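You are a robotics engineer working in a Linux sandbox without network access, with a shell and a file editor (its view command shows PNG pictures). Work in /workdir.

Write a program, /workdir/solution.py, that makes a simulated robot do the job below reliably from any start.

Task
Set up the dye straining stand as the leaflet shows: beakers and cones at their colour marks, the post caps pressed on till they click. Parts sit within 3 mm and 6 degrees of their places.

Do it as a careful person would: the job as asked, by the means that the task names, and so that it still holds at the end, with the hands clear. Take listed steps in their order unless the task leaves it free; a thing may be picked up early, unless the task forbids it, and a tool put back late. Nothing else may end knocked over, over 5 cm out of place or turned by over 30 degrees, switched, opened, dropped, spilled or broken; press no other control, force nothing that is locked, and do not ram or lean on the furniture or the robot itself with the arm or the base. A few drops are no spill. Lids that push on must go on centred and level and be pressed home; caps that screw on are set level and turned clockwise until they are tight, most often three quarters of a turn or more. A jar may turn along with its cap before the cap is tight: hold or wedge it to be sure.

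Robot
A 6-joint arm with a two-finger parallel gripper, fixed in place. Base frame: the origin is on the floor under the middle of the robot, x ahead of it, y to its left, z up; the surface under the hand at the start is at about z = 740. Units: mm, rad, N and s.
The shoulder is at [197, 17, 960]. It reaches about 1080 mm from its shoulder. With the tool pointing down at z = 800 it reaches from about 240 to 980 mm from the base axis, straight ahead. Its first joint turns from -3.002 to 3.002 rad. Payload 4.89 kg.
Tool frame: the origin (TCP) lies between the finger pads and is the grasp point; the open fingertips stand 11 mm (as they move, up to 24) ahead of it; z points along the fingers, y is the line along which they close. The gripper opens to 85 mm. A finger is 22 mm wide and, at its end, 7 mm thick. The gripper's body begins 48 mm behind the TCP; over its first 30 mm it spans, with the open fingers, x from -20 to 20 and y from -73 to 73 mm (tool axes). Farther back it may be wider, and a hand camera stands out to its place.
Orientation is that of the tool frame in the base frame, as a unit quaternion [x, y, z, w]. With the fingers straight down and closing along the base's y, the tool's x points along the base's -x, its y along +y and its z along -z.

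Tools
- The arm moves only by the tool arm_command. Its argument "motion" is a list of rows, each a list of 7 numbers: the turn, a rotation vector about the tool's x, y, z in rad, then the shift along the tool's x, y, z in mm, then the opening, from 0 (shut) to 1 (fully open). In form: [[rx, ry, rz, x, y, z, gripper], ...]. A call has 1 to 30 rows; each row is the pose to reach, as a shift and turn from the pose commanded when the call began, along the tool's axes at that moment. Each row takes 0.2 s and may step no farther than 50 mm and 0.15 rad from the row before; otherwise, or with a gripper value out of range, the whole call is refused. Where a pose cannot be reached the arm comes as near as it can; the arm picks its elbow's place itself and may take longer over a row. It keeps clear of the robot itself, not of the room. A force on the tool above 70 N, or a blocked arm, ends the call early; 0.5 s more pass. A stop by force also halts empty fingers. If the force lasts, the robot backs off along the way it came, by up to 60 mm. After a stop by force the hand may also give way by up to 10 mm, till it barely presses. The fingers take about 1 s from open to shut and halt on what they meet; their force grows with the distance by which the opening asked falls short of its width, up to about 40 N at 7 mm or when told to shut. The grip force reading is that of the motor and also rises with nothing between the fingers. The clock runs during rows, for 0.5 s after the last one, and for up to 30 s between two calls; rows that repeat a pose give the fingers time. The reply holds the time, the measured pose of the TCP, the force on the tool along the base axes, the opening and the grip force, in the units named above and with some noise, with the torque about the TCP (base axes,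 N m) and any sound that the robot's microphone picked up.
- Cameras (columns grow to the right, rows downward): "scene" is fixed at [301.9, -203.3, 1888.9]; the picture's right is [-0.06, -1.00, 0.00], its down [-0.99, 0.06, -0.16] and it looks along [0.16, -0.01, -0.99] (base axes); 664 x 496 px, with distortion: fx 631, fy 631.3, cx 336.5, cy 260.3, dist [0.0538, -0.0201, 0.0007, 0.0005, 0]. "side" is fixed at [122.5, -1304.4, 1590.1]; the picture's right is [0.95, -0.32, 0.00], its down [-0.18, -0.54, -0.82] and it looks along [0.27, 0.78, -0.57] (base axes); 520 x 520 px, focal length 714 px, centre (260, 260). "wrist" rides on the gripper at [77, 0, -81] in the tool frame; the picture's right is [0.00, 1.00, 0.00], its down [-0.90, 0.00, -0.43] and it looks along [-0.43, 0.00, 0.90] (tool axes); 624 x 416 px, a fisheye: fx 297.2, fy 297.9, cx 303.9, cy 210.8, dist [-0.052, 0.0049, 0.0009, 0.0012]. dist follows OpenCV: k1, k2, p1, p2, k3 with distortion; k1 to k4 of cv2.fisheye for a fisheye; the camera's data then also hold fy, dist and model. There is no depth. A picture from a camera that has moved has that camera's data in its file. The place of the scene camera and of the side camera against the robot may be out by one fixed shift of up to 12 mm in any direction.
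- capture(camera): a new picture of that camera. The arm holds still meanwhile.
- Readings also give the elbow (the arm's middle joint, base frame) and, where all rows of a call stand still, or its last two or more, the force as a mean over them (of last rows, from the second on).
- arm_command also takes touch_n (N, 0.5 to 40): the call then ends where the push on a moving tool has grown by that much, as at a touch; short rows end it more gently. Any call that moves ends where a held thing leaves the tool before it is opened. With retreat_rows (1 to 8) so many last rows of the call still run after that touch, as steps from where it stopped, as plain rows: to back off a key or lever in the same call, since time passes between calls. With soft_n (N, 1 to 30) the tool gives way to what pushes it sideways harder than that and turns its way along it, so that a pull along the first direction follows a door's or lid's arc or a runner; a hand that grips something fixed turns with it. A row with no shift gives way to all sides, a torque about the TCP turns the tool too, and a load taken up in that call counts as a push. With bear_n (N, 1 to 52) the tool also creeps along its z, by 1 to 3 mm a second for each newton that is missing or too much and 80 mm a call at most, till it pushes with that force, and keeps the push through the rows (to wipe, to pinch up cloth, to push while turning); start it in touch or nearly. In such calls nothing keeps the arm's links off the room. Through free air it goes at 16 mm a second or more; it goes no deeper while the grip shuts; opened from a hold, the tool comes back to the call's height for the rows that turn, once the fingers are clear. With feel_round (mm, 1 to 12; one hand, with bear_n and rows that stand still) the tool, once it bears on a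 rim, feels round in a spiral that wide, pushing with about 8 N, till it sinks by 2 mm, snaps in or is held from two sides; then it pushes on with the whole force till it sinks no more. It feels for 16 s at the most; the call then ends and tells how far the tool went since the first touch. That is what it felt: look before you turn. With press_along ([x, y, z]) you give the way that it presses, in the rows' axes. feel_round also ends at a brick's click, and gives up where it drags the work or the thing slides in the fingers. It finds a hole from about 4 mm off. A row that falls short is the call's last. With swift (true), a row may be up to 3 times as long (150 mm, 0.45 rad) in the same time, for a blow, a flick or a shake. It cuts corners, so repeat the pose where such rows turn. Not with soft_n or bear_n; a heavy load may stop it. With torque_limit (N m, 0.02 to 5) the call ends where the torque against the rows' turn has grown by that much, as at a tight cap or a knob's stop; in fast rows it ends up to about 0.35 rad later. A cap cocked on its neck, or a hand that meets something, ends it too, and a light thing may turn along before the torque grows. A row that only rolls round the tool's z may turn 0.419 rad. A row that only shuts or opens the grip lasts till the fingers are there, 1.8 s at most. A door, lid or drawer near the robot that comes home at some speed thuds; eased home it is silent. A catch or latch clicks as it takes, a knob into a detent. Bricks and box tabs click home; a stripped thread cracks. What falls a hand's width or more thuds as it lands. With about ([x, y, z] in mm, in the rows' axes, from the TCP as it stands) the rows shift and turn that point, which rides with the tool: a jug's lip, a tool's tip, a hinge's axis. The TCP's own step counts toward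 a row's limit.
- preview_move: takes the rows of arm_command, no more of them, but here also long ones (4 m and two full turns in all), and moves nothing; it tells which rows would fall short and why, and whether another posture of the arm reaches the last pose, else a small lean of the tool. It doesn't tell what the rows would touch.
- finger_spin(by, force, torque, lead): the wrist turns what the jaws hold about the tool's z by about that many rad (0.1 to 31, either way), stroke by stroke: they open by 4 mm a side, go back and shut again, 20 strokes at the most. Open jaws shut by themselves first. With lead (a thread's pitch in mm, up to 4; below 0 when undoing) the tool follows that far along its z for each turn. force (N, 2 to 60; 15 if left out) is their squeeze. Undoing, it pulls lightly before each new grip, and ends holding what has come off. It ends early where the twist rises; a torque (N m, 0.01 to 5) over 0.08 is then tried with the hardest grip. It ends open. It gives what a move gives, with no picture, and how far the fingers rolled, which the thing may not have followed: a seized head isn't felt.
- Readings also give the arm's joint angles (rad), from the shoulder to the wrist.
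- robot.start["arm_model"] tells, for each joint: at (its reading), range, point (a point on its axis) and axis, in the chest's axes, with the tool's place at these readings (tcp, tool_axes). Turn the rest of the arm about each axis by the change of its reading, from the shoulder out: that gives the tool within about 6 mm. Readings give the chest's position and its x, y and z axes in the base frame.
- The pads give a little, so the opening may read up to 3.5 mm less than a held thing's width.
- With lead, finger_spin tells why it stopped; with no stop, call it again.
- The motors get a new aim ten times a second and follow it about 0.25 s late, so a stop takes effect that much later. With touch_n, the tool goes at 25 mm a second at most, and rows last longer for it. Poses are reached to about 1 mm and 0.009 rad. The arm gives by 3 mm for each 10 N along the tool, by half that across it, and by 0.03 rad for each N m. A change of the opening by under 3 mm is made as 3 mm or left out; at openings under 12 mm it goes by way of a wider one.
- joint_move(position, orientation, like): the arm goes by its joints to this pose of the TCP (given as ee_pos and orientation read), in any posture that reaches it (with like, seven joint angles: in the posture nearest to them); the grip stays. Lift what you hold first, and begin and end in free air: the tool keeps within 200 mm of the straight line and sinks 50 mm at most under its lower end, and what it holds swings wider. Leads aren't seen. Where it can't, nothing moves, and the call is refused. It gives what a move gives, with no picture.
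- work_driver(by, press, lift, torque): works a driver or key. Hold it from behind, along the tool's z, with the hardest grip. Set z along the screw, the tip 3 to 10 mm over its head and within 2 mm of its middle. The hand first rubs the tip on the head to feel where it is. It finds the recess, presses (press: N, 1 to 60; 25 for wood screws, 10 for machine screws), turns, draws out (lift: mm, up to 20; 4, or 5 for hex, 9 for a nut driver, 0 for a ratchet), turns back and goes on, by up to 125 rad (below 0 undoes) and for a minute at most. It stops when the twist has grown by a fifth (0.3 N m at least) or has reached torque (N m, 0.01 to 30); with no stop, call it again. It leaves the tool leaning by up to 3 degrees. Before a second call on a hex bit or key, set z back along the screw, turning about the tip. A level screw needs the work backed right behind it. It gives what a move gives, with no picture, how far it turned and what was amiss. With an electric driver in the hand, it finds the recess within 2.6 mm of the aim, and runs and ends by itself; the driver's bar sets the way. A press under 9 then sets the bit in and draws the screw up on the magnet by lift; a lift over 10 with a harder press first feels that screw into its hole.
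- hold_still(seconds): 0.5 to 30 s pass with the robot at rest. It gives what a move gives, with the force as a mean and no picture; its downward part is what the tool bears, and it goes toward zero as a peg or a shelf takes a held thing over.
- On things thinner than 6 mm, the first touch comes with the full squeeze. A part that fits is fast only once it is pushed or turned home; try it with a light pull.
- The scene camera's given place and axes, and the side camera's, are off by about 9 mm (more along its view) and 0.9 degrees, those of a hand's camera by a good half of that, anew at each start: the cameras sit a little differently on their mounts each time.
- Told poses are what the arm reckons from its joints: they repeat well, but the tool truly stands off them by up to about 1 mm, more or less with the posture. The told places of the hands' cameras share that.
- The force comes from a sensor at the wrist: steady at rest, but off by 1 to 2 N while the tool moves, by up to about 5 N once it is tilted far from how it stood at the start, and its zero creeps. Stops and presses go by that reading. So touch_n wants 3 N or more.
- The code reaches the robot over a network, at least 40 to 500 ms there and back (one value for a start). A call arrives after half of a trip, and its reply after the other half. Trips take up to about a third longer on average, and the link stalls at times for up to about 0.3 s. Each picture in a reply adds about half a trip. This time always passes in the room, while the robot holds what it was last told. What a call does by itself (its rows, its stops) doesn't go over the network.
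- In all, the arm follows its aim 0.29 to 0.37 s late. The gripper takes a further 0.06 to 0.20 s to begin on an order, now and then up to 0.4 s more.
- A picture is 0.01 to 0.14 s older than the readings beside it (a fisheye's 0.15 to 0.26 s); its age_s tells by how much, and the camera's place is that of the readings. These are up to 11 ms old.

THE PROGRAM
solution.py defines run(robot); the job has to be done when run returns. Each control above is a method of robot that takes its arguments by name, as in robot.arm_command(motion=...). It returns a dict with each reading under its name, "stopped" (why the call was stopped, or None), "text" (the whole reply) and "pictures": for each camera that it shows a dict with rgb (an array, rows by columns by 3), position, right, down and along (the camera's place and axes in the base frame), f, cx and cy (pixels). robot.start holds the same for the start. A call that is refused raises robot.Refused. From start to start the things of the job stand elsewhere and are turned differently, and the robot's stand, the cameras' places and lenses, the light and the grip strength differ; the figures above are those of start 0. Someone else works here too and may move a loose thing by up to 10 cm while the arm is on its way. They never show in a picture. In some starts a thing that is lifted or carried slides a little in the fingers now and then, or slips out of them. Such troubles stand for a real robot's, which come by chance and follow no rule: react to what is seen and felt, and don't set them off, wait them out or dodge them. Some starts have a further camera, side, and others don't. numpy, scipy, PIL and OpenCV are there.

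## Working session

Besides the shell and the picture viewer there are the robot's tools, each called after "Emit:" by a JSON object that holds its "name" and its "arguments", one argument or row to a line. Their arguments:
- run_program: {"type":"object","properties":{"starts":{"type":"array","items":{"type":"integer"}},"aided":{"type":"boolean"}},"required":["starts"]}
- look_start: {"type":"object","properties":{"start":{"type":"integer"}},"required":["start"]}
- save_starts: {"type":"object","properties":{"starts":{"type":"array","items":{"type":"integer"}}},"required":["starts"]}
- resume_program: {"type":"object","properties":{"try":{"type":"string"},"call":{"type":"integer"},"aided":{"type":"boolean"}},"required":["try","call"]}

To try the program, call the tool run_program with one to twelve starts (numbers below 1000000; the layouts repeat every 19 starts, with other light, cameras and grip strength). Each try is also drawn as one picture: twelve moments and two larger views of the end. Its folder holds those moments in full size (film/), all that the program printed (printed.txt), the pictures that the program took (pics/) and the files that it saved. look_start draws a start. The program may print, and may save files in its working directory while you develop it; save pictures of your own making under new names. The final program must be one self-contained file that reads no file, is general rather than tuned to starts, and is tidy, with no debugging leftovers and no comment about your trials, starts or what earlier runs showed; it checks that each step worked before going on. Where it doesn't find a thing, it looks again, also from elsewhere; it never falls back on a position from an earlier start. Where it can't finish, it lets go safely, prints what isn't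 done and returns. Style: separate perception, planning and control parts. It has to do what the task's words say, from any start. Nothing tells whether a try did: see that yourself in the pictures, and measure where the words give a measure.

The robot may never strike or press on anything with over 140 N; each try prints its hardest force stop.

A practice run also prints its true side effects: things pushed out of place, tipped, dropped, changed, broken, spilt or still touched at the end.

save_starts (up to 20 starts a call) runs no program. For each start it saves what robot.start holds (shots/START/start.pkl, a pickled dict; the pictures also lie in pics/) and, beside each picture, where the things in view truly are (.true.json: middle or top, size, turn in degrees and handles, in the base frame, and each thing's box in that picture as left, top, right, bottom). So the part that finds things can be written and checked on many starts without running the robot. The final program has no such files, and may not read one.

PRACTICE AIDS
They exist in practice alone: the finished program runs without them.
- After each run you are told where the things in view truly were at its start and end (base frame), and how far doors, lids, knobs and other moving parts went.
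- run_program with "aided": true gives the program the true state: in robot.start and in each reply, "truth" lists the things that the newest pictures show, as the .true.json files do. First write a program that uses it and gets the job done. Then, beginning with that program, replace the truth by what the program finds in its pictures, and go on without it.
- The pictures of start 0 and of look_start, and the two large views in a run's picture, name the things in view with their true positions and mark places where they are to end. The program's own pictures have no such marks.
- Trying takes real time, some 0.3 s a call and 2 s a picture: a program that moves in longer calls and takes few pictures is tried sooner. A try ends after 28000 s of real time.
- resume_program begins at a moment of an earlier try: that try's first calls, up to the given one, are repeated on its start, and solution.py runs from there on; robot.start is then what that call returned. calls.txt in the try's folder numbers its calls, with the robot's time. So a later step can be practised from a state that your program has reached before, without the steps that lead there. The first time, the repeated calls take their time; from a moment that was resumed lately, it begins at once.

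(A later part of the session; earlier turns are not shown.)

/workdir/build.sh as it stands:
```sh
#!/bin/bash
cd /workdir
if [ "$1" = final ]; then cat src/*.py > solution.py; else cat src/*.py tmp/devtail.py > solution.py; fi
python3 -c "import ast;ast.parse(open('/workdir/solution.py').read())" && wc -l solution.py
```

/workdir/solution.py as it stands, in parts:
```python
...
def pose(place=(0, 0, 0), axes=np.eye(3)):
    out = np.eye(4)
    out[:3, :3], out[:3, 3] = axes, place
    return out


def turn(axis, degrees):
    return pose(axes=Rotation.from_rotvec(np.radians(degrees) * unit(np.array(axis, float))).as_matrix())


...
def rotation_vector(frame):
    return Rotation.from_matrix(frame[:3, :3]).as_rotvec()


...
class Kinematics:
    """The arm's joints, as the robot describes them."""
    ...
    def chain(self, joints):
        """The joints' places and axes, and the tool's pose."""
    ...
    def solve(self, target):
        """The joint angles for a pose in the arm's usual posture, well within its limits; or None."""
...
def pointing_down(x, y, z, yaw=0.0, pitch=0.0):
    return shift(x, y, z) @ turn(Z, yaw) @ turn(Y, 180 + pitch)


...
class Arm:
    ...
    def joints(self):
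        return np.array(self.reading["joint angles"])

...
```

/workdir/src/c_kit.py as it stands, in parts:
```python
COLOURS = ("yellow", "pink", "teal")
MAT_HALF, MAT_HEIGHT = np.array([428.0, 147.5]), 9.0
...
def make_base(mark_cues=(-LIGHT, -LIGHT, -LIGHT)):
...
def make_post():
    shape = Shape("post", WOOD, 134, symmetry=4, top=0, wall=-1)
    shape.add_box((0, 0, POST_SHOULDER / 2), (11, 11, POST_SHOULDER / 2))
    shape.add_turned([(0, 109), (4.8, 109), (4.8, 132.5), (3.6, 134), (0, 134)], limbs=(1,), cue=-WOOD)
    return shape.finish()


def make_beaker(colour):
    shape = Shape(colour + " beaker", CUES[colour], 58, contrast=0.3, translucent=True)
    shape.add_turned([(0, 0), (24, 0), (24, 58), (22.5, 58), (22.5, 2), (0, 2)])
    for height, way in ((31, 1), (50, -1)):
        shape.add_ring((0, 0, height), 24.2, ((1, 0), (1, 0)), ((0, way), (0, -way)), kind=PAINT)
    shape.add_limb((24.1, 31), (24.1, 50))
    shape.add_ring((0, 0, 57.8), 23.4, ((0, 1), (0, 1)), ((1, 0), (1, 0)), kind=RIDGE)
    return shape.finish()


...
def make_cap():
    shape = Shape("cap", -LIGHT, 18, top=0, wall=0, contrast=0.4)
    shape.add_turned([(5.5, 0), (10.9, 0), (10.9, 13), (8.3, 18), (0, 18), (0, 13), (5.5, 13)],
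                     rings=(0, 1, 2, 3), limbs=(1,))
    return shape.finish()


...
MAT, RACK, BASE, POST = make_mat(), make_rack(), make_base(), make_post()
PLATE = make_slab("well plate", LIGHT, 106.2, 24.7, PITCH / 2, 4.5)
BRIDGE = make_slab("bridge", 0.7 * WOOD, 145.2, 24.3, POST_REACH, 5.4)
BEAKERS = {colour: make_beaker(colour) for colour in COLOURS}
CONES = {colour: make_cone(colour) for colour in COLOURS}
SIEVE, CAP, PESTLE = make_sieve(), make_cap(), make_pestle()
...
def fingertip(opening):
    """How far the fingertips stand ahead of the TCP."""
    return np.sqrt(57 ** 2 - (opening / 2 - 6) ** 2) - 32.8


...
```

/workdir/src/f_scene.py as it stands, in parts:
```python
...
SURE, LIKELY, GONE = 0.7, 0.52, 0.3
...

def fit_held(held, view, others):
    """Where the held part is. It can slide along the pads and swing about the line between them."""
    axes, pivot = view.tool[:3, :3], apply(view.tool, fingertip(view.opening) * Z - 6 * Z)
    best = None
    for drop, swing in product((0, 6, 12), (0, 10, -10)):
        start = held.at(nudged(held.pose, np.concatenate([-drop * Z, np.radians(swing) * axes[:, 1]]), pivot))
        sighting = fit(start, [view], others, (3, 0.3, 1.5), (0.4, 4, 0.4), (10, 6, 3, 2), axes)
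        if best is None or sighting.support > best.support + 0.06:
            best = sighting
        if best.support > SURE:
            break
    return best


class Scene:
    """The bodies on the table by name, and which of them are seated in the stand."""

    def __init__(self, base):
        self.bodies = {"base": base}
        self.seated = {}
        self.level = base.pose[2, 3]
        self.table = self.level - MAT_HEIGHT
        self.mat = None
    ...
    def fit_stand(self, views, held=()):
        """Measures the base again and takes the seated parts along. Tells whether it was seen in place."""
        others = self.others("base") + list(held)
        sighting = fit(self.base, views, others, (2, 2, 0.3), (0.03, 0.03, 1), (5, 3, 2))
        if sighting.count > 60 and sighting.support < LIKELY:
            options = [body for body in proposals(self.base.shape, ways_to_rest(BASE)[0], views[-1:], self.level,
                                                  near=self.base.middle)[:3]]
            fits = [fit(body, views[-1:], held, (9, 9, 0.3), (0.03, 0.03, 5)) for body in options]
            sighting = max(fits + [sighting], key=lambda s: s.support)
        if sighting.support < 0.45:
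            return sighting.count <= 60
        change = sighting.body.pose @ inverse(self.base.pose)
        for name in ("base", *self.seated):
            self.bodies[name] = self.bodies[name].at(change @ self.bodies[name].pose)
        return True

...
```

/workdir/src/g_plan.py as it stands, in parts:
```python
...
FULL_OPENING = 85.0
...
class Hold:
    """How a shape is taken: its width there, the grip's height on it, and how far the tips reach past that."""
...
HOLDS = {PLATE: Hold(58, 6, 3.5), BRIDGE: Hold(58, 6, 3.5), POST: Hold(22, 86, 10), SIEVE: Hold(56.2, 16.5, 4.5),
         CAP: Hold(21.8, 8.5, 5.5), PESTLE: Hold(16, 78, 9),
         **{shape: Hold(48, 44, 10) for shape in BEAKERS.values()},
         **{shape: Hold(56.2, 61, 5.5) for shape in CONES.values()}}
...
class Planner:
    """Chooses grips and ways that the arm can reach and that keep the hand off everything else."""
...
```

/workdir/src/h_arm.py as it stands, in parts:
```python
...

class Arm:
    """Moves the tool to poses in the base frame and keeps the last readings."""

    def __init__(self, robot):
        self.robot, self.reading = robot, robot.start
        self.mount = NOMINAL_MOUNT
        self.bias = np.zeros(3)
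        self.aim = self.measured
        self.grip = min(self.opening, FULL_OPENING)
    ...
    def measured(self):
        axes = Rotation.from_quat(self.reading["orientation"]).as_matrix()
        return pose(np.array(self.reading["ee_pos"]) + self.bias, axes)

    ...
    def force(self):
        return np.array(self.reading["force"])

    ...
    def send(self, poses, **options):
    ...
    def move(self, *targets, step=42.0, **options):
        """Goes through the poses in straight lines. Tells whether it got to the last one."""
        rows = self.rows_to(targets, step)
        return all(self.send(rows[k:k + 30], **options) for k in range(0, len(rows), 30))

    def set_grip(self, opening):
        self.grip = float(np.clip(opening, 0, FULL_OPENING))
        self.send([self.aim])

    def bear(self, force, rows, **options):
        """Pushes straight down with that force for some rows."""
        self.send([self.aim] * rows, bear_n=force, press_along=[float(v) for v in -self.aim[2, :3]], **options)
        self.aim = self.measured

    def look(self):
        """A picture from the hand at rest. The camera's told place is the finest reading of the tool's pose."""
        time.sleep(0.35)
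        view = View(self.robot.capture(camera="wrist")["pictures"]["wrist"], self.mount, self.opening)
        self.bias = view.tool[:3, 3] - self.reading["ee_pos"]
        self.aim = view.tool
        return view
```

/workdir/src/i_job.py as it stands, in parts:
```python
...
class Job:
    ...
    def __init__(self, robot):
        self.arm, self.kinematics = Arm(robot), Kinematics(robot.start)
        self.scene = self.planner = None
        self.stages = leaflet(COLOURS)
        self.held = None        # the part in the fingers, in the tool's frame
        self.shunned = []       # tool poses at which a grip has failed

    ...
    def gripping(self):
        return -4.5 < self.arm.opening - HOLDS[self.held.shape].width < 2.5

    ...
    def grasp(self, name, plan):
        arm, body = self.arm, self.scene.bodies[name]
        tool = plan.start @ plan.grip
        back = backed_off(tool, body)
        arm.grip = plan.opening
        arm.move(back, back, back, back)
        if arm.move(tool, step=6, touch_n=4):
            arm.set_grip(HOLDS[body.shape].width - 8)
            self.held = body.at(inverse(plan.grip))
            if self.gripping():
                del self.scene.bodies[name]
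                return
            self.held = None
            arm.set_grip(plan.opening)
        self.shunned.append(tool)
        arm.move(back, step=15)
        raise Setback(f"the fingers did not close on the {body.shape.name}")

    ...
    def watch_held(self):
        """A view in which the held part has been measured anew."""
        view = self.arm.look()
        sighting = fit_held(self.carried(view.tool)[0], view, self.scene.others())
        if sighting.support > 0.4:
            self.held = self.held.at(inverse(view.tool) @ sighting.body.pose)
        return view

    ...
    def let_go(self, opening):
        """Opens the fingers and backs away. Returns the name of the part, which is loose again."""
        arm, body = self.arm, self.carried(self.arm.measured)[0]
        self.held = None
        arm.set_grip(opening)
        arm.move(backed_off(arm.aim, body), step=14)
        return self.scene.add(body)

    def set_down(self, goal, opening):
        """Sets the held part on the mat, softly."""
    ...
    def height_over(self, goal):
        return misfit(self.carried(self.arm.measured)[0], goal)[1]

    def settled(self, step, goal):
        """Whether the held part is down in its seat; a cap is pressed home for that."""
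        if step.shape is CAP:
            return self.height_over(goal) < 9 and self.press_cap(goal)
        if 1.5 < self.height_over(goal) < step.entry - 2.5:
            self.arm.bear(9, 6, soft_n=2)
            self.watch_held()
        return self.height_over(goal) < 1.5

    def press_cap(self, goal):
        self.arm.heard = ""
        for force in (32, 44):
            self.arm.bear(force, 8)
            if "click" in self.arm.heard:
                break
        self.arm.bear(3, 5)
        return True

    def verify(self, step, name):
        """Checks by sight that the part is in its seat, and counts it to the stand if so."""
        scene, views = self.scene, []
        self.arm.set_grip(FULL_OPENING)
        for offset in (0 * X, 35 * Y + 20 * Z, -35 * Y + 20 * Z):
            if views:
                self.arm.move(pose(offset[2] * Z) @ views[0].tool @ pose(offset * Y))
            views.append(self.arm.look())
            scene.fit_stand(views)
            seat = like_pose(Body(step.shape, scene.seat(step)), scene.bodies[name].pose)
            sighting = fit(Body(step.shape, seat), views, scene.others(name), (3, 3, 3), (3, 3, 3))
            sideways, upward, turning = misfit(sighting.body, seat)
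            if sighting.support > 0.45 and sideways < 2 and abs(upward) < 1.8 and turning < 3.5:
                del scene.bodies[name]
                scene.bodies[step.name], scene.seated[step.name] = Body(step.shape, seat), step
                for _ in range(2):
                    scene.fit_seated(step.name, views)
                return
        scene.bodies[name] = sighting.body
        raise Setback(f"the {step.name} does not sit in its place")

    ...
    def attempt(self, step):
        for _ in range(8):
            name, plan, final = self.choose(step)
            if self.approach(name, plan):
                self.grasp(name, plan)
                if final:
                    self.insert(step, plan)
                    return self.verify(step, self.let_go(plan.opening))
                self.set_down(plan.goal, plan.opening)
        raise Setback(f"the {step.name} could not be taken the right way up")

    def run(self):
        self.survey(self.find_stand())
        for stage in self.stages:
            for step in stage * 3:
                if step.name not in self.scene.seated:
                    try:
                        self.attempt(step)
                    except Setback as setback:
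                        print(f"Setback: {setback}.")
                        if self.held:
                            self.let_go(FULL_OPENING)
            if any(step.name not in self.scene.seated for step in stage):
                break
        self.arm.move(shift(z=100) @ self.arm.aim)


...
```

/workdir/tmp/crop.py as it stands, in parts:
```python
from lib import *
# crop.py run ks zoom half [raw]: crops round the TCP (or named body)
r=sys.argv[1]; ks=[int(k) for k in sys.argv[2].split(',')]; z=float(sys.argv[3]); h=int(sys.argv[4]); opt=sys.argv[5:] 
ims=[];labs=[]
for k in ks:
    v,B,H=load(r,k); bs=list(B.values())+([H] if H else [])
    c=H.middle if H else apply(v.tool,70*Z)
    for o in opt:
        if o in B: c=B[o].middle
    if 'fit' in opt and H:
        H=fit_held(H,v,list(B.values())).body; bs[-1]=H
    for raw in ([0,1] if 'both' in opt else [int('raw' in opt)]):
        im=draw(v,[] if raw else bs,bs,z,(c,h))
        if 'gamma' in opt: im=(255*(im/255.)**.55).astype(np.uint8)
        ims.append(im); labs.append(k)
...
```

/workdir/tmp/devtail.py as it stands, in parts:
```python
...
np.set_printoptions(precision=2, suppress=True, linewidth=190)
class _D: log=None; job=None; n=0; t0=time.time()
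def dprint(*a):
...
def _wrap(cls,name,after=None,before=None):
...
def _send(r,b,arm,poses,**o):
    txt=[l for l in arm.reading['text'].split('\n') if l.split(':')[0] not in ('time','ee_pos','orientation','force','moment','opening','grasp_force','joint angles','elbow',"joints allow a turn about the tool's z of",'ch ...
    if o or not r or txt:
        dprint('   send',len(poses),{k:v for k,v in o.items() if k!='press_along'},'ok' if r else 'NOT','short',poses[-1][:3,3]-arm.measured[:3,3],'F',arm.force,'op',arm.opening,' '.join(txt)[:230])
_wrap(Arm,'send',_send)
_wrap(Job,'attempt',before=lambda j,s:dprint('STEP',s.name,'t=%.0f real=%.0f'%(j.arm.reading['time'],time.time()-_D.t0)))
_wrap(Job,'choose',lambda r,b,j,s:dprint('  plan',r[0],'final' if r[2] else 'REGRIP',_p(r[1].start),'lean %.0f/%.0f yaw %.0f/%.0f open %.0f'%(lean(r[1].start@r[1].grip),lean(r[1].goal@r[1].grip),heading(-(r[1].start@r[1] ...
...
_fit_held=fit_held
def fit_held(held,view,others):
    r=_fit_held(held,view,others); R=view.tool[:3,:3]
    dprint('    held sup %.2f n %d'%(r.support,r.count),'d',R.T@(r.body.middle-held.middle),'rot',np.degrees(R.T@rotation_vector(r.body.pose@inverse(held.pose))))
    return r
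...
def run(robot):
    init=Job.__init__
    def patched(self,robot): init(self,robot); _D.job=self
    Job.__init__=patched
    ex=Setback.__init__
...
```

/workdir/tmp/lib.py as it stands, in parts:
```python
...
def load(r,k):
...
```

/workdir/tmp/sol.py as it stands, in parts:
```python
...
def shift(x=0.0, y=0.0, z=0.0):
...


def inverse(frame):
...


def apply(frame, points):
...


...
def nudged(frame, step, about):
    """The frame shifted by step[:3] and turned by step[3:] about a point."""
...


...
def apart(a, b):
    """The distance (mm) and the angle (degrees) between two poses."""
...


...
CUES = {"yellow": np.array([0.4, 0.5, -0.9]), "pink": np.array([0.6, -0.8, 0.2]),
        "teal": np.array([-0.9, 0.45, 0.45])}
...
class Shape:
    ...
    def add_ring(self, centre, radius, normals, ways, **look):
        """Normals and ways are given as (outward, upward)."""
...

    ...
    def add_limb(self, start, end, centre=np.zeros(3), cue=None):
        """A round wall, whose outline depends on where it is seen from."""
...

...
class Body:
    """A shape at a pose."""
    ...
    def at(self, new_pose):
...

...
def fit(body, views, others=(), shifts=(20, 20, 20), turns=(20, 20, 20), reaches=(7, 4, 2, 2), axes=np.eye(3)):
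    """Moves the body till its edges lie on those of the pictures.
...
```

```bash
cd /workdir && head -5 runs/007_start1/calls.txt | cut -c1-150; python3 - <<'E'
s=open('src/c_kit.py').read()
s=s.replace("(5.5, 0), (10.9, 0), (10.9, 13), (8.3, 18)","(5.5, 0), (11, 0), (11, 13.2), (8.2, 18)")
s=s.replace("for height, way in ((31, 1), (50, -1)):\n        shape.add_ring((0, 0, height), 24.2,","for height, way in ((31.4, 1), (50.7, -1)):\n        shape.add_ring((0, 0, height), 24.2,")
s=s.replace("shape.add_limb((24.1, 31), (24.1, 50))","shape.add_limb((24.4, 31.4), (24.4, 50.7))").replace("(0, 0, 57.8), 23.4,","(0, 0, 58.7), 23.3,")
s=s.replace("(4.8, 109), (4.8, 132.5)","(5, 109), (5, 132.5)")
open('src/c_kit.py','w').write(s)

s=open('src/f_scene.py').read()
a=s.index('def fit_held'); b=s.index('class Scene')
s=s[:a]+'''def fit_held(held, view, others):
    """Where the held part is. It can slide along the pads and swing about the line between them."""
    axes, pivot = view.tool[:3, :3], apply(view.tool, fingertip(view.opening) * Z - 6 * Z)
    steady = fit(held, [view], others, (2, 0.3, 0.02), (0.3, 0.02, 0.3), (5, 3, 2), axes)
    best = None
    for drop, swing in product((0, 5, 10), (0, 10, -10)):
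        start = held.at(nudged(held.pose, np.concatenate([-drop * Z, np.radians(swing) * axes[:, 1]]), pivot))
        sighting = fit(start, [view], others, (3, 0.3, 1.5), (0.3, 3, 0.3), (10, 6, 3, 2), axes)
        if best is None or sighting.support > best.support + 0.06:
            best = sighting
        if max(best.support, steady.support) > SURE:
            break
    slide = abs((best.body.middle - steady.body.middle) @ axes[:, 2])
    swing = np.radians(apart(best.body.pose, steady.body.pose)[1]) * held.shape.radius
    slid = max(slide, swing) > 0.9 and best.support > steady.support - 0.02
    return best if slid else steady


'''+s[b:]
open('src/f_scene.py','w').write(s)

s=open('src/g_plan.py').read()
s=s.replace("CAP: Hold(21.8,","CAP: Hold(22,")
open('src/g_plan.py','w').write(s)

s=open('src/h_arm.py').read()
a=s.index('    def bear'); b=s.index('    def look')
s=s[:a]+'''    def bear(self, force, rows, **options):
        """Pushes straight down with that force for some rows, then eases off. Returns the pose it got to."""
        self.send([self.aim] * rows, bear_n=force, press_along=[float(v) for v in -self.aim[2, :3]], **options)
        reached = self.measured
        self.aim = shift(z=-GIVE * max(self.force[2], 0)) @ reached
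        self.move(reached, step=3)
        return reached

'''+s[b:]
s=s.replace('''class Arm:''','''GIVE = 0.36     # mm for each newton along the tool


class Arm:''')
open('src/h_arm.py','w').write(s)

s=open('src/i_job.py').read()
s=s.replace('''        arm.grip = plan.opening
        arm.move(back, back, back, back)
        if arm.move(tool, step=6, touch_n=4):
            arm.set_grip(HOLDS[body.shape].width - 8)
            self.held = body.at(inverse(plan.grip))
            if self.gripping():
                del self.scene.bodies[name]
                return
''','''        arm.move(back)
        arm.set_grip(plan.opening)
        if arm.move(tool, step=5, touch_n=4) or apart(arm.aim, tool)[0] < 2.5:
            sunk = apply(inverse(tool), arm.measured[:3, 3])[2]
            arm.set_grip(HOLDS[body.shape].width - 8)
            self.held, self.origin = body.at(shift(z=-sunk) @ inverse(plan.grip)), plan
            if self.gripping():
                del self.scene.bodies[name]
                return
''')
s=s.replace('''        self.shunned = []  ''','''        self.origin = None      # the plan by which it was taken
        self.shunned = []  ''')
s=s.replace('''        if 1.5 < self.height_over(goal) < step.entry - 2.5:
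            self.arm.bear(9, 6, soft_n=2)
            self.watch_held()
        return self.height_over(goal) < 1.5
''','''        if 1.8 < self.height_over(goal) < step.entry - 2.5:
            self.arm.bear(9, 6, soft_n=2)
            self.watch_held()
        return self.height_over(goal) < 1.8
''')
s=s.replace('''        self.arm.bear(3, 5)
        return True''','''        return True''')
s=s.replace('''                            self.let_go(FULL_OPENING)''','''                            self.set_down(self.origin.start, self.origin.opening)''')
s=s.replace("        for _ in range(8):\n            name, plan, final","        for _ in range(5):\n            name, plan, final")
s=s.replace("abs(upward) < 1.8","abs(upward) < 2.2")
open('src/i_job.py','w').write(s)

s=open('tmp/devtail.py').read()
s=s.replace('''_wrap(Job,'attempt',before=lambda j,s:dprint('STEP',s.name,'t=%.0f real=%.0f'%(j.arm.reading['time'],time.time()-_D.t0)))''','''def _step(j,s):
    dprint('STEP',s.name,'t=%.0f real=%.0f call=%d'%(j.arm.reading['time'],time.time()-_D.t0,_D.calls))
    pickle.dump(dict(bodies={n:(x.shape.name,x.pose) for n,x in j.scene.bodies.items()},seated=list(j.scene.seated),mat=j.scene.mat.pose,level=j.scene.level,mount=j.arm.mount,aim=j.arm.aim,bias=j.arm.bias,grip=j.arm.grip,reading={k:v for k,v in j.arm.reading.items() if k!='truth'},model=_D.model),open('state%d.pkl'%_D.calls,'wb'))
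_wrap(Job,'attempt',before=_step)
class _Robot:
    def __init__(s,r): s.r=r; s.start=dict(r.start); s.Refused=r.Refused
    def __getattr__(s,n):
        def f(**k): _D.calls+=1; return getattr(s.r,n)(**k)
        return f
def _resume(j,d):
    S={s.name:s for s in [RACK,make_base([CUES[c] for c in COLOURS]),POST,PLATE,BRIDGE,SIEVE,CAP,PESTLE,*BEAKERS.values(),*CONES.values()]}
    B={n:Body(S[s],p) for n,(s,p) in d['bodies'].items()}
    j.scene=sc=Scene(B['base']); sc.bodies=B; sc.mat=Body(MAT,d['mat']); sc.level=d['level']; sc.table=sc.level-MAT_HEIGHT
    sc.seated={s.name:s for st in j.stages for s in st if s.name in d['seated']}
    j.planner=Planner(j.kinematics,sc)
    for k in ('mount','aim','bias','grip','reading'): setattr(j.arm,k,d[k])
    sv=j.survey; j.find_stand=lambda:'resumed'; j.survey=lambda o=None:None if isinstance(o,str) else sv(o)''')
s=s.replace("class _D: log=None;","class _D: calls=0; log=None;")
s=s.replace('''    def patched(self,robot): init(self,robot); _D.job=self
''','''    robot=_Robot(robot); state=None
    if robot.start.get('time',0)>1 or 'arm_model' not in robot.start or 'time' not in robot.start:
        state=pickle.load(open(open('/workdir/resume.txt').read().strip(),'rb')); robot.start.update(state['model']); robot.start.update(state['reading'])
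    _D.model={k:robot.start[k] for k in ('arm_model','chest position','chest axes')}
    def patched(self,robot):
        init(self,robot); _D.job=self
        if state: _resume(self,state)
''')
s=s.replace("if o or not r or txt:","txt=[l for l in txt if not l.startswith('mean force')]\n    if o or not r or txt:").replace("' '.join(txt)[:230]","' '.join(txt).replace('the force on the tool changed by as much as was asked; the commanded pose now lies on the row\\'s line, as far along as the tool got','TOUCH')[:260]")
open('tmp/devtail.py','w').write(s)
E
./build.sh
```

```text
1 1.1 s arm_command
2 3.1 s arm_command
3 3.5 s capture
4 7.5 s arm_command
5 8.0 s capture
1784 solution.py
```

Emit:
{"name": "run_program", "arguments": {
  "starts": [1,8,14]
}}

```text
start 1: the program ran to its end; ended at 488 s after 272 calls; force stops 0; side effects: none; picture: runs/008_start1/film.png
truly, at the start (base frame, mm): stand base middle [430.0, -240.0, 765.0], turned -90.0 degrees; well plate middle [331.0, 59.0, 755.0], turned 101.0 degrees; bridge middle [274.0, -227.0, 755.0], turned 102.0 degrees; square post middle [500.0, 140.0, 816.0], turned -90.0 degrees; square post middle [500.0, 60.0, 816.0], turned -90.0 degrees; yellow beaker middle [447.0, 60.0, 778.0], turned 74.0 degrees; yellow filter cone middle [495.0, -619.0, 789.0], turned -90.0 degrees; mesh sieve middle [407.0, -457.0, 759.0], turned -45.0 degrees; pink beaker middle [422.0, -17.0, 778.0], turned -7.0 degrees; pink filter cone middle [495.0, -471.0, 789.0], turned -90.0 degrees; mesh sieve middle [409.0, -556.0, 759.0], turned -22.0 degrees; teal beaker middle [435.0, 181.0, 778.0], turned -74.0 degrees; teal filter cone middle [495.0, -545.0, 789.0], turned -90.0 degrees; mesh sieve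 middle [398.0, -658.0, 759.0], turned 31.0 degrees; pestle middle [483.0, -57.0, 795.0], turned -80.0 degrees; post cap middle [262.0, -528.0, 758.0], turned -90.0 degrees
truly, at the end (base frame, mm): stand base middle [430.0, -240.0, 765.0], turned -90.0 degrees; well plate middle [448.0, -240.0, 777.0], turned 90.0 degrees; bridge middle [448.0, -240.0, 872.0], turned 90.0 degrees; square post middle [448.0, -368.0, 822.0], turned -180.0 degrees; square post middle [449.0, -112.0, 822.0], turned -90.0 degrees; yellow beaker middle [448.0, -166.0, 800.0], turned 30.0 degrees; yellow filter cone middle [495.0, -619.0, 789.0], turned -90.0 degrees; mesh sieve middle [407.0, -457.0, 759.0], turned -45.0 degrees; pink beaker middle [448.0, -240.0, 800.0], turned -21.0 degrees; pink filter cone middle [495.0, -471.0, 789.0], turned -90.0 degrees; mesh sieve middle [409.0, -556.0, 759.0], turned -22.0 degrees; teal beaker middle [448.0, -314.0, 800.0], turned -134.0 degrees; teal filter cone middle [495.0, -545.0, 789.0], turned -90.0 degrees; mesh sieve middle [398.0, -658.0, 759.0], turned 31.0 degrees; pestle middle [483.0, -57.0, 795.0], turned -80.0 degrees; post cap middle [448.0, -368.0, 887.0], turned -46.0 degrees
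Setback: the first cap does not sit in its place.
Setback: the first cap does not sit in its place.
Setback: no cap was found that the hand can take.

start 8: the program ran to its end; ended at 763 s after 537 calls; force stops 0; side effects: none; picture: runs/008_start8/film.png
truly, at the start (base frame, mm): stand base middle [532.0, -378.0, 765.0], turned 100.0 degrees; well plate middle [377.0, -16.0, 755.0], turned -93.0 degrees; bridge middle [391.0, -391.0, 755.0], turned -90.0 degrees; square post middle [593.0, -9.0, 816.0], turned -90.0 degrees; square post middle [594.0, -89.0, 816.0], turned -90.0 degrees; yellow beaker middle [489.0, -87.0, 778.0], turned -90.0 degrees; yellow filter cone middle [594.0, -768.0, 789.0], turned -90.0 degrees; mesh sieve middle [483.0, -602.0, 759.0], turned -90.0 degrees; pink beaker middle [517.0, -157.0, 778.0], turned -118.0 degrees; pink filter cone middle [593.0, -620.0, 789.0], turned -90.0 degrees; mesh sieve middle [483.0, -688.0, 759.0], turned -90.0 degrees; teal beaker middle [473.0, -22.0, 778.0], turned 1.0 degrees; teal filter cone middle [593.0, -694.0, 789.0], turned -90.0 degrees; mesh sieve middle [518.0, -766.0, 759.0], turned -97.0 degrees; pestle middle [606.0, -129.0, 795.0], turned -154.0 degrees; post cap middle [307.0, -574.0, 749.0], turned 169.0 degrees
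truly, at the end (base frame, mm): stand base middle [532.0, -378.0, 765.0], turned 100.0 degrees; well plate middle [515.0, -381.0, 777.0], turned 99.0 degrees; bridge middle [515.0, -381.0, 872.0], turned -80.0 degrees; square post middle [493.0, -255.0, 822.0], turned -170.0 degrees; square post middle [536.0, -507.0, 822.0], turned -81.0 degrees; yellow beaker middle [527.0, -454.0, 800.0], turned -119.0 degrees; yellow filter cone middle [594.0, -768.0, 789.0], turned -90.0 degrees; mesh sieve middle [483.0, -602.0, 759.0], turned -90.0 degrees; pink beaker middle [515.0, -381.0, 800.0], turned -148.0 degrees; pink filter cone middle [593.0, -620.0, 789.0], turned -90.0 degrees; mesh sieve middle [483.0, -688.0, 759.0], turned -90.0 degrees; teal beaker middle [503.0, -308.0, 800.0], turned -44.0 degrees; teal filter cone middle [593.0, -694.0, 789.0], turned -90.0 degrees; mesh sieve middle [518.0, -766.0, 759.0], turned -97.0 degrees; pestle middle [606.0, -129.0, 795.0], turned -154.0 degrees; post cap middle [309.0, -577.0, 749.0], turned 171.0 degrees
Setback: the first cap would not go into its place.
Setback: the second cap would not go into its place.
Setback: the first cap would not go into its place.
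Setback: the second cap would not go into its place.
Setback: the first cap would not go into its place.
Setback: the second cap would not go into its place.

start 14: the program ran to its end; ended at 125 s after 42 calls; force stops 0; side effects: none; picture: runs/008_start14/film.png
truly, at the start (base frame, mm): stand base middle [421.0, -242.0, 765.0], turned -89.0 degrees; well plate middle [244.0, 83.0, 755.0], turned 79.0 degrees; bridge middle [286.0, -246.0, 755.0], turned -89.0 degrees; square post middle [481.0, 139.0, 816.0], turned -89.0 degrees; square post middle [483.0, 59.0, 816.0], turned -89.0 degrees; yellow beaker middle [378.0, 60.0, 778.0], turned -89.0 degrees; yellow filter cone middle [495.0, -620.0, 789.0], turned -89.0 degrees; mesh sieve middle [376.0, -469.0, 759.0], turned -1.0 degrees; pink beaker middle [395.0, -45.0, 778.0], turned 46.0 degrees; pink filter cone middle [492.0, -472.0, 789.0], turned -89.0 degrees; mesh sieve middle [362.0, -549.0, 759.0], turned -169.0 degrees; teal beaker middle [354.0, 144.0, 778.0], turned 12.0 degrees; teal filter cone middle [493.0, -546.0, 789.0], turned -89.0 degrees; mesh sieve middle [336.0, -641.0, 759.0], turned 54.0 degrees; pestle middle [485.0, -26.0, 795.0], turned -89.0 degrees; post cap middle [268.0, -479.0, 758.0], turned 118.0 degrees
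truly, at the end (base frame, mm): stand base middle [421.0, -242.0, 765.0], turned -89.0 degrees; well plate middle [244.0, 83.0, 755.0], turned 79.0 degrees; bridge middle [286.0, -246.0, 755.0], turned -89.0 degrees; square post middle [481.0, 139.0, 816.0], turned -89.0 degrees; square post middle [483.0, 59.0, 816.0], turned -89.0 degrees; yellow beaker middle [378.0, 60.0, 778.0], turned -89.0 degrees; yellow filter cone middle [495.0, -620.0, 789.0], turned -89.0 degrees; mesh sieve middle [376.0, -469.0, 759.0], turned -1.0 degrees; pink beaker middle [395.0, -45.0, 778.0], turned 46.0 degrees; pink filter cone middle [492.0, -472.0, 789.0], turned -89.0 degrees; mesh sieve middle [362.0, -549.0, 759.0], turned -169.0 degrees; teal beaker middle [354.0, 144.0, 778.0], turned 12.0 degrees; teal filter cone middle [493.0, -546.0, 789.0], turned -89.0 degrees; mesh sieve middle [336.0, -641.0, 759.0], turned 54.0 degrees; pestle middle [485.0, -26.0, 795.0], turned -89.0 degrees; post cap middle [268.0, -479.0, 758.0], turned 118.0 degrees
Setback: the fingers did not close on the well plate.
Setback: the fingers did not close on the well plate.
Setback: the fingers did not close on the well plate.
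```

```bash
cd /workdir; grep END runs/008*/dev.txt; sed -n '/STEP first cap/,$p' runs/008_start1/dev.txt | grep -v "stand True\|seated" | head -62 | cut -c1-420; echo; sed -n '/STEP/,$p' runs/008_start14/dev.txt | head -20 | cut -c1-400
```

```text
runs/008_start1/dev.txt:END real=907
runs/008_start14/dev.txt:END real=194
runs/008_start8/dev.txt:END real=1426
STEP first cap t=285 real=525 call=151
  plan loose cap 1 final (262.9 -528.0 747.8 | yaw -90.0 tilt 0.0) lean 0/0 yaw -90/-45 open 36
   look 41 t=291 aim-view [ 0.16 -0.24  1.27] 0.48
  locate loose cap 1 True (263.3 -529.2 747.7 | yaw -4.1 tilt 0.0) moved [ 0.44 -1.24 -0.04] sup 0.81
   send 12 {'touch_n': 4} ok short [-0.9  -0.59  0.83] F [ 0.5  0.5 -0.1] op 36.3 
  grasped op 22.0 of 22 gf 34.9
   look 42 t=306 aim-view [ 0.72 -1.33  1.37] 0.09
    held sup 0.77 n 43 d [-1.34  0.01  1.82] rot [-0.   9.5  0. ]
   look 43 t=308 aim-view [-0.22 -0.08 -0.32] 0.23
    held sup 0.70 n 42 d [ 0.13  0.05 -0.35] rot [-0.   8.9  0. ]
   look 44 t=310 aim-view [ 0.73 -0.05  0.07] 0.22
    held sup 0.59 n 42 d [ 0.68  0.09 -1.11] rot [-0.    6.85  0.  ]
   look 45 t=311 aim-view [-0.12  0.18  0.2 ] 0.11
    held sup 0.59 n 58 d [-0.12 -0.   -0.  ] rot [ 0.01 -0.   -0.  ]
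   send 13 {'touch_n': 5} NOT short [ -0.63   0.27 -17.37] F [ 1.5 -0.6  1.8] op 22.0 stopped in row 4: TOUCH
    misfit [ 0.64 14.39  0.18]
   look 46 t=316 aim-view [ 0.94  0.04 -0.41] 0.11
    held sup 0.60 n 59 d [ 0.04 -0.03 -0.  ] rot [-0. -0.  0.]
   send 13 {'touch_n': 5} NOT short [ -0.38  -0.22 -17.87] F [ 1.4 -0.8  1.3] op 22.0 stopped in row 4: TOUCH
    misfit [ 0.42 14.89  0.14]
   look 47 t=321 aim-view [ 0.42 -0.25  0.19] 0.43
    held sup 0.60 n 57 d [-0.07  0.05 -0.  ] rot [ 0. -0. -0.]
   send 13 {'touch_n': 5} NOT short [ -0.21  -0.09 -18.07] F [ 1.4 -1.   1.6] op 22.0 stopped in row 3: TOUCH
    misfit [ 1.23 15.07  0.04]
   look 48 t=326 aim-view [-0.21 -0.09 -0.08] 0.11
    held sup 0.60 n 59 d [ 0.06 -0.06 -0.  ] rot [ 0. -0. -0.]
   send 13 {'touch_n': 5} NOT short [  0.21  -0.12 -10.45] F [ 0.7 -0.1  2.1] op 22.0 stopped in row 9: TOUCH
    misfit [1.47 7.45 0.05]
   send 8 {'bear_n': 32} ok short [-0.3  0.1  4.3] F [ 0.4  0.9 30.1] op 22.0 
   send 8 {'bear_n': 44} ok short [-0.3  0.1  0.2] F [-0.9  2.8 43.2] op 22.0 
   look 49 t=345 aim-view [-0.63  0.88  0.82] 1.35
    misfit [0.53 5.5  1.  ]
   look 50 t=346 aim-view [ 0.47 -0.07  0.67] 0.02
    misfit [ 1.78  7.22 15.04]
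   look 51 t=348 aim-view [ 0.01 -0.33 -0.32] 0.02
    misfit [ 2.21  7.69 16.34]
SETBACK the first cap does not sit in its place
STEP second cap t=348 real=640 call=196
  plan loose cap 1 final (449.1 -112.6 883.7 | yaw -44.6 tilt 16.0) lean 16/0 yaw -45/-45 open 36
   look 52 t=351 aim-view [-0.34  0.19  0.26] 0.17
  locate loose cap 1 True (449.7 -113.0 883.6 | yaw -42.6 tilt 19.3) moved [ 0.23 -0.03 -0.28] sup 0.72
   send 12 {'touch_n': 4} ok short [-0.12  0.07 -0.03] F [ 1.6 -0.3  0.3] op 36.1 
  grasped op 22.0 of 22 gf 30.9
   look 53 t=364 aim-view [ 0.33  0.45 -0.18] 0.51
    held sup 0.56 n 52 d [0.25 0.08 0.  ] rot [-0.  0. -0.]
   look 54 t=366 aim-view [ 0.01 -0.57 -0.09] 0.51
    held sup 0.53 n 54 d [0.09 0.12 0.  ] rot [-0.  0. -0.]
   send 13 {'touch_n': 5} NOT short [-0.36  0.53 -6.33] F [0.  0.2 0.9] op 22.0 stopped in row 12: TOUCH
    misfit [0.57 3.33 0.26]
   send 8 {'bear_n': 32} ok short [-0.6  0.9  4.8] F [ 0.4  1.7 30.3] op 22.0 heard: snap
   send 8 {'bear_n': 44} ok short [-0.4  0.1  0.2] F [-0.8  4.3 44.3] op 22.0 
   look 55 t=385 aim-view [ 1.01 -1.04  2.32] 0.34
    misfit [0.97 1.67 1.97]
STEP first cap t=385 real=724 call=218
  plan loose cap 0 final (296.0 -570.2 747.7 | yaw -75.0 tilt 0.0) lean 0/0 yaw -75/-45 open 36
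   look 56 t=391 aim-view [-0.44  0.1  -0.41] 0.13
  locate loose cap 0 True (296.5 -570.6 747.7 | yaw -1.6 tilt 0.0) moved [ 0.45 -0.31 -0.01] sup 0.82
   send 12 {'touch_n': 4} ok short [-0.39  0.19  0.08] F [ 0.4  0.7 -0.2] op 36.1 
  grasped op 21.6 of 22 gf 31.1
   look 57 t=406 aim-view [-0.    0.1   0.92] 0.22
    held sup 0.76 n 42 d [-1.    0.07  2.07] rot [-0.01  9.27  0.  ]
   look 58 t=408 aim-view [-0.    0.05 -0.2 ] 0.19

STEP well plate t=37 real=98 call=21
  plan loose well plate 0 final (244.7 81.9 748.5 | yaw 79.6 tilt 0.0) lean 24/24 yaw 80/-89 open 72
   look 11 t=72 aim-view [0.2  0.71 0.21] 0.11
  locate loose well plate 0 True (244.8 81.9 748.4 | yaw 79.5 tilt 0.0) moved [ 0.13  0.06 -0.13] sup 0.93
   send 13 {'touch_n': 4} NOT short [-0.8  -2.   -5.01] F [ 0.7 -0.2  0.8] op 72.5 out of reach, approached as far as the arm can: row 13 (row 13: the arm would meet the robot's body; short by 5.0 mm and 0.0 rad)
SETBACK the fingers did not close on the well plate
STEP well plate t=79 real=138 call=27
  plan loose well plate 0 final (244.8 81.9 748.4 | yaw -100.5 tilt 0.0) lean 24/24 yaw -101/-88 open 72
   look 12 t=94 aim-view [0.64 0.52 0.13] 0.21
  locate loose well plate 0 True (244.2 82.5 748.4 | yaw 79.6 tilt 0.0) moved [-0.6   0.59  0.06] sup 0.88
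   send 13 {'touch_n': 4} NOT short [-0.74 -2.45 -5.01] F [ 1.2 -0.3  0.9] op 72.5 out of reach, approached as far as the arm can: row 13 (row 13: the arm would meet the robot's body; short by 5.0 mm and 0.0 rad)
SETBACK the fingers did not close on the well plate
STEP well plate t=102 real=164 call=34
  plan loose well plate 0 final (244.2 82.5 748.4 | yaw 79.6 tilt 0.0) lean 24/24 yaw 80/-89 open 72
   look 13 t=116 aim-view [ 0.38 -0.51  0.04] 0.15
  locate loose well plate 0 True (244.7 82.0 748.4 | yaw 79.5 tilt 0.0) moved [ 0.44 -0.51 -0.06] sup 0.93
   send 13 {'touch_n': 4} NOT short [-0.82 -2.01 -5.11] F [ 1.2 -0.5  1. ] op 72.5 out of reach, approached as far as the arm can: row 13 (row 13: the arm would meet the robot's body; short by 6.0 mm and 0.0 rad)
SETBACK the fingers did not close on the well plate
END real=194
```

```bash
cd /workdir && cat src/*.py > solution.py && cat >> solution.py <<'E'

def run(robot):
    import pickle
    a=Arm(robot); K=Kinematics(robot.start); rng=np.random.default_rng(0); out=[]
    a.move(pointing_down(400,0,1000))
    n=0
    while n<260:
        r=rng.uniform(215,330); b=rng.uniform(-50,40)
        t=pose(apply(turn(Z,b),r*X)+Z*rng.uniform(758,790))@turn(Z,rng.uniform(-180,180))@turn(Y,180+rng.choice([0,0,12,-12,24,-24,36,-36,48]))
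        q=K.solve(t)
        if q is None or abs(q[5])>2.6: continue
        n+=1
        q0=a.joints[K.live]; mid=K.chain((q0+q)/2)[2]; mid[:3,3]=(a.aim[:3,3]+t[:3,3]+200*Z)/2
        rows=[[*map(float,rotation_vector(inverse(a.aim)@p)),*map(float,(inverse(a.aim)@p)[:3,3]),1] for p in (mid,shift(z=200)@t,t)]
        rep=robot.preview_move(motion=rows); out.append((t,q,rep))
    pickle.dump(out,open('prev.pkl','wb'))
E
cd tmp; python3 crop.py 008_start1 42,45,48,49,52,55,57 2.8 70 both gamma
```

```text
(no output)
```

Emit:
{"name": "run_program", "arguments": {
  "starts": [14],
  "aided": true
}}

```text
start 14: the program ran to its end; ended at 24 s after 261 calls; force stops 0; side effects: none; picture: runs/009_start14/film.png
truly, at the start (base frame, mm): stand base middle [421.0, -242.0, 765.0], turned -89.0 degrees; well plate middle [244.0, 83.0, 755.0], turned 79.0 degrees; bridge middle [286.0, -246.0, 755.0], turned -89.0 degrees; square post middle [481.0, 139.0, 816.0], turned -89.0 degrees; square post middle [483.0, 59.0, 816.0], turned -89.0 degrees; yellow beaker middle [378.0, 60.0, 778.0], turned -89.0 degrees; yellow filter cone middle [495.0, -620.0, 789.0], turned -89.0 degrees; mesh sieve middle [376.0, -469.0, 759.0], turned -1.0 degrees; pink beaker middle [395.0, -45.0, 778.0], turned 46.0 degrees; pink filter cone middle [492.0, -472.0, 789.0], turned -89.0 degrees; mesh sieve middle [362.0, -549.0, 759.0], turned -169.0 degrees; teal beaker middle [354.0, 144.0, 778.0], turned 12.0 degrees; teal filter cone middle [493.0, -546.0, 789.0], turned -89.0 degrees; mesh sieve middle [336.0, -641.0, 759.0], turned 54.0 degrees; pestle middle [485.0, -26.0, 795.0], turned -89.0 degrees; post cap middle [268.0, -479.0, 758.0], turned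 118.0 degrees
truly, at the end (base frame, mm): stand base middle [421.0, -242.0, 765.0], turned -89.0 degrees; well plate middle [244.0, 83.0, 755.0], turned 79.0 degrees; bridge middle [286.0, -246.0, 755.0], turned -89.0 degrees; square post middle [481.0, 139.0, 816.0], turned -89.0 degrees; square post middle [483.0, 59.0, 816.0], turned -89.0 degrees; yellow beaker middle [378.0, 60.0, 778.0], turned -89.0 degrees; yellow filter cone middle [495.0, -620.0, 789.0], turned -89.0 degrees; mesh sieve middle [376.0, -469.0, 759.0], turned -1.0 degrees; pink beaker middle [395.0, -45.0, 778.0], turned 46.0 degrees; pink filter cone middle [492.0, -472.0, 789.0], turned -89.0 degrees; mesh sieve middle [362.0, -549.0, 759.0], turned -169.0 degrees; teal beaker middle [354.0, 144.0, 778.0], turned 12.0 degrees; teal filter cone middle [493.0, -546.0, 789.0], turned -89.0 degrees; mesh sieve middle [336.0, -641.0, 759.0], turned 54.0 degrees; pestle middle [485.0, -26.0, 795.0], turned -89.0 degrees; post cap middle [268.0, -479.0, 758.0], turned 118.0 degrees
```

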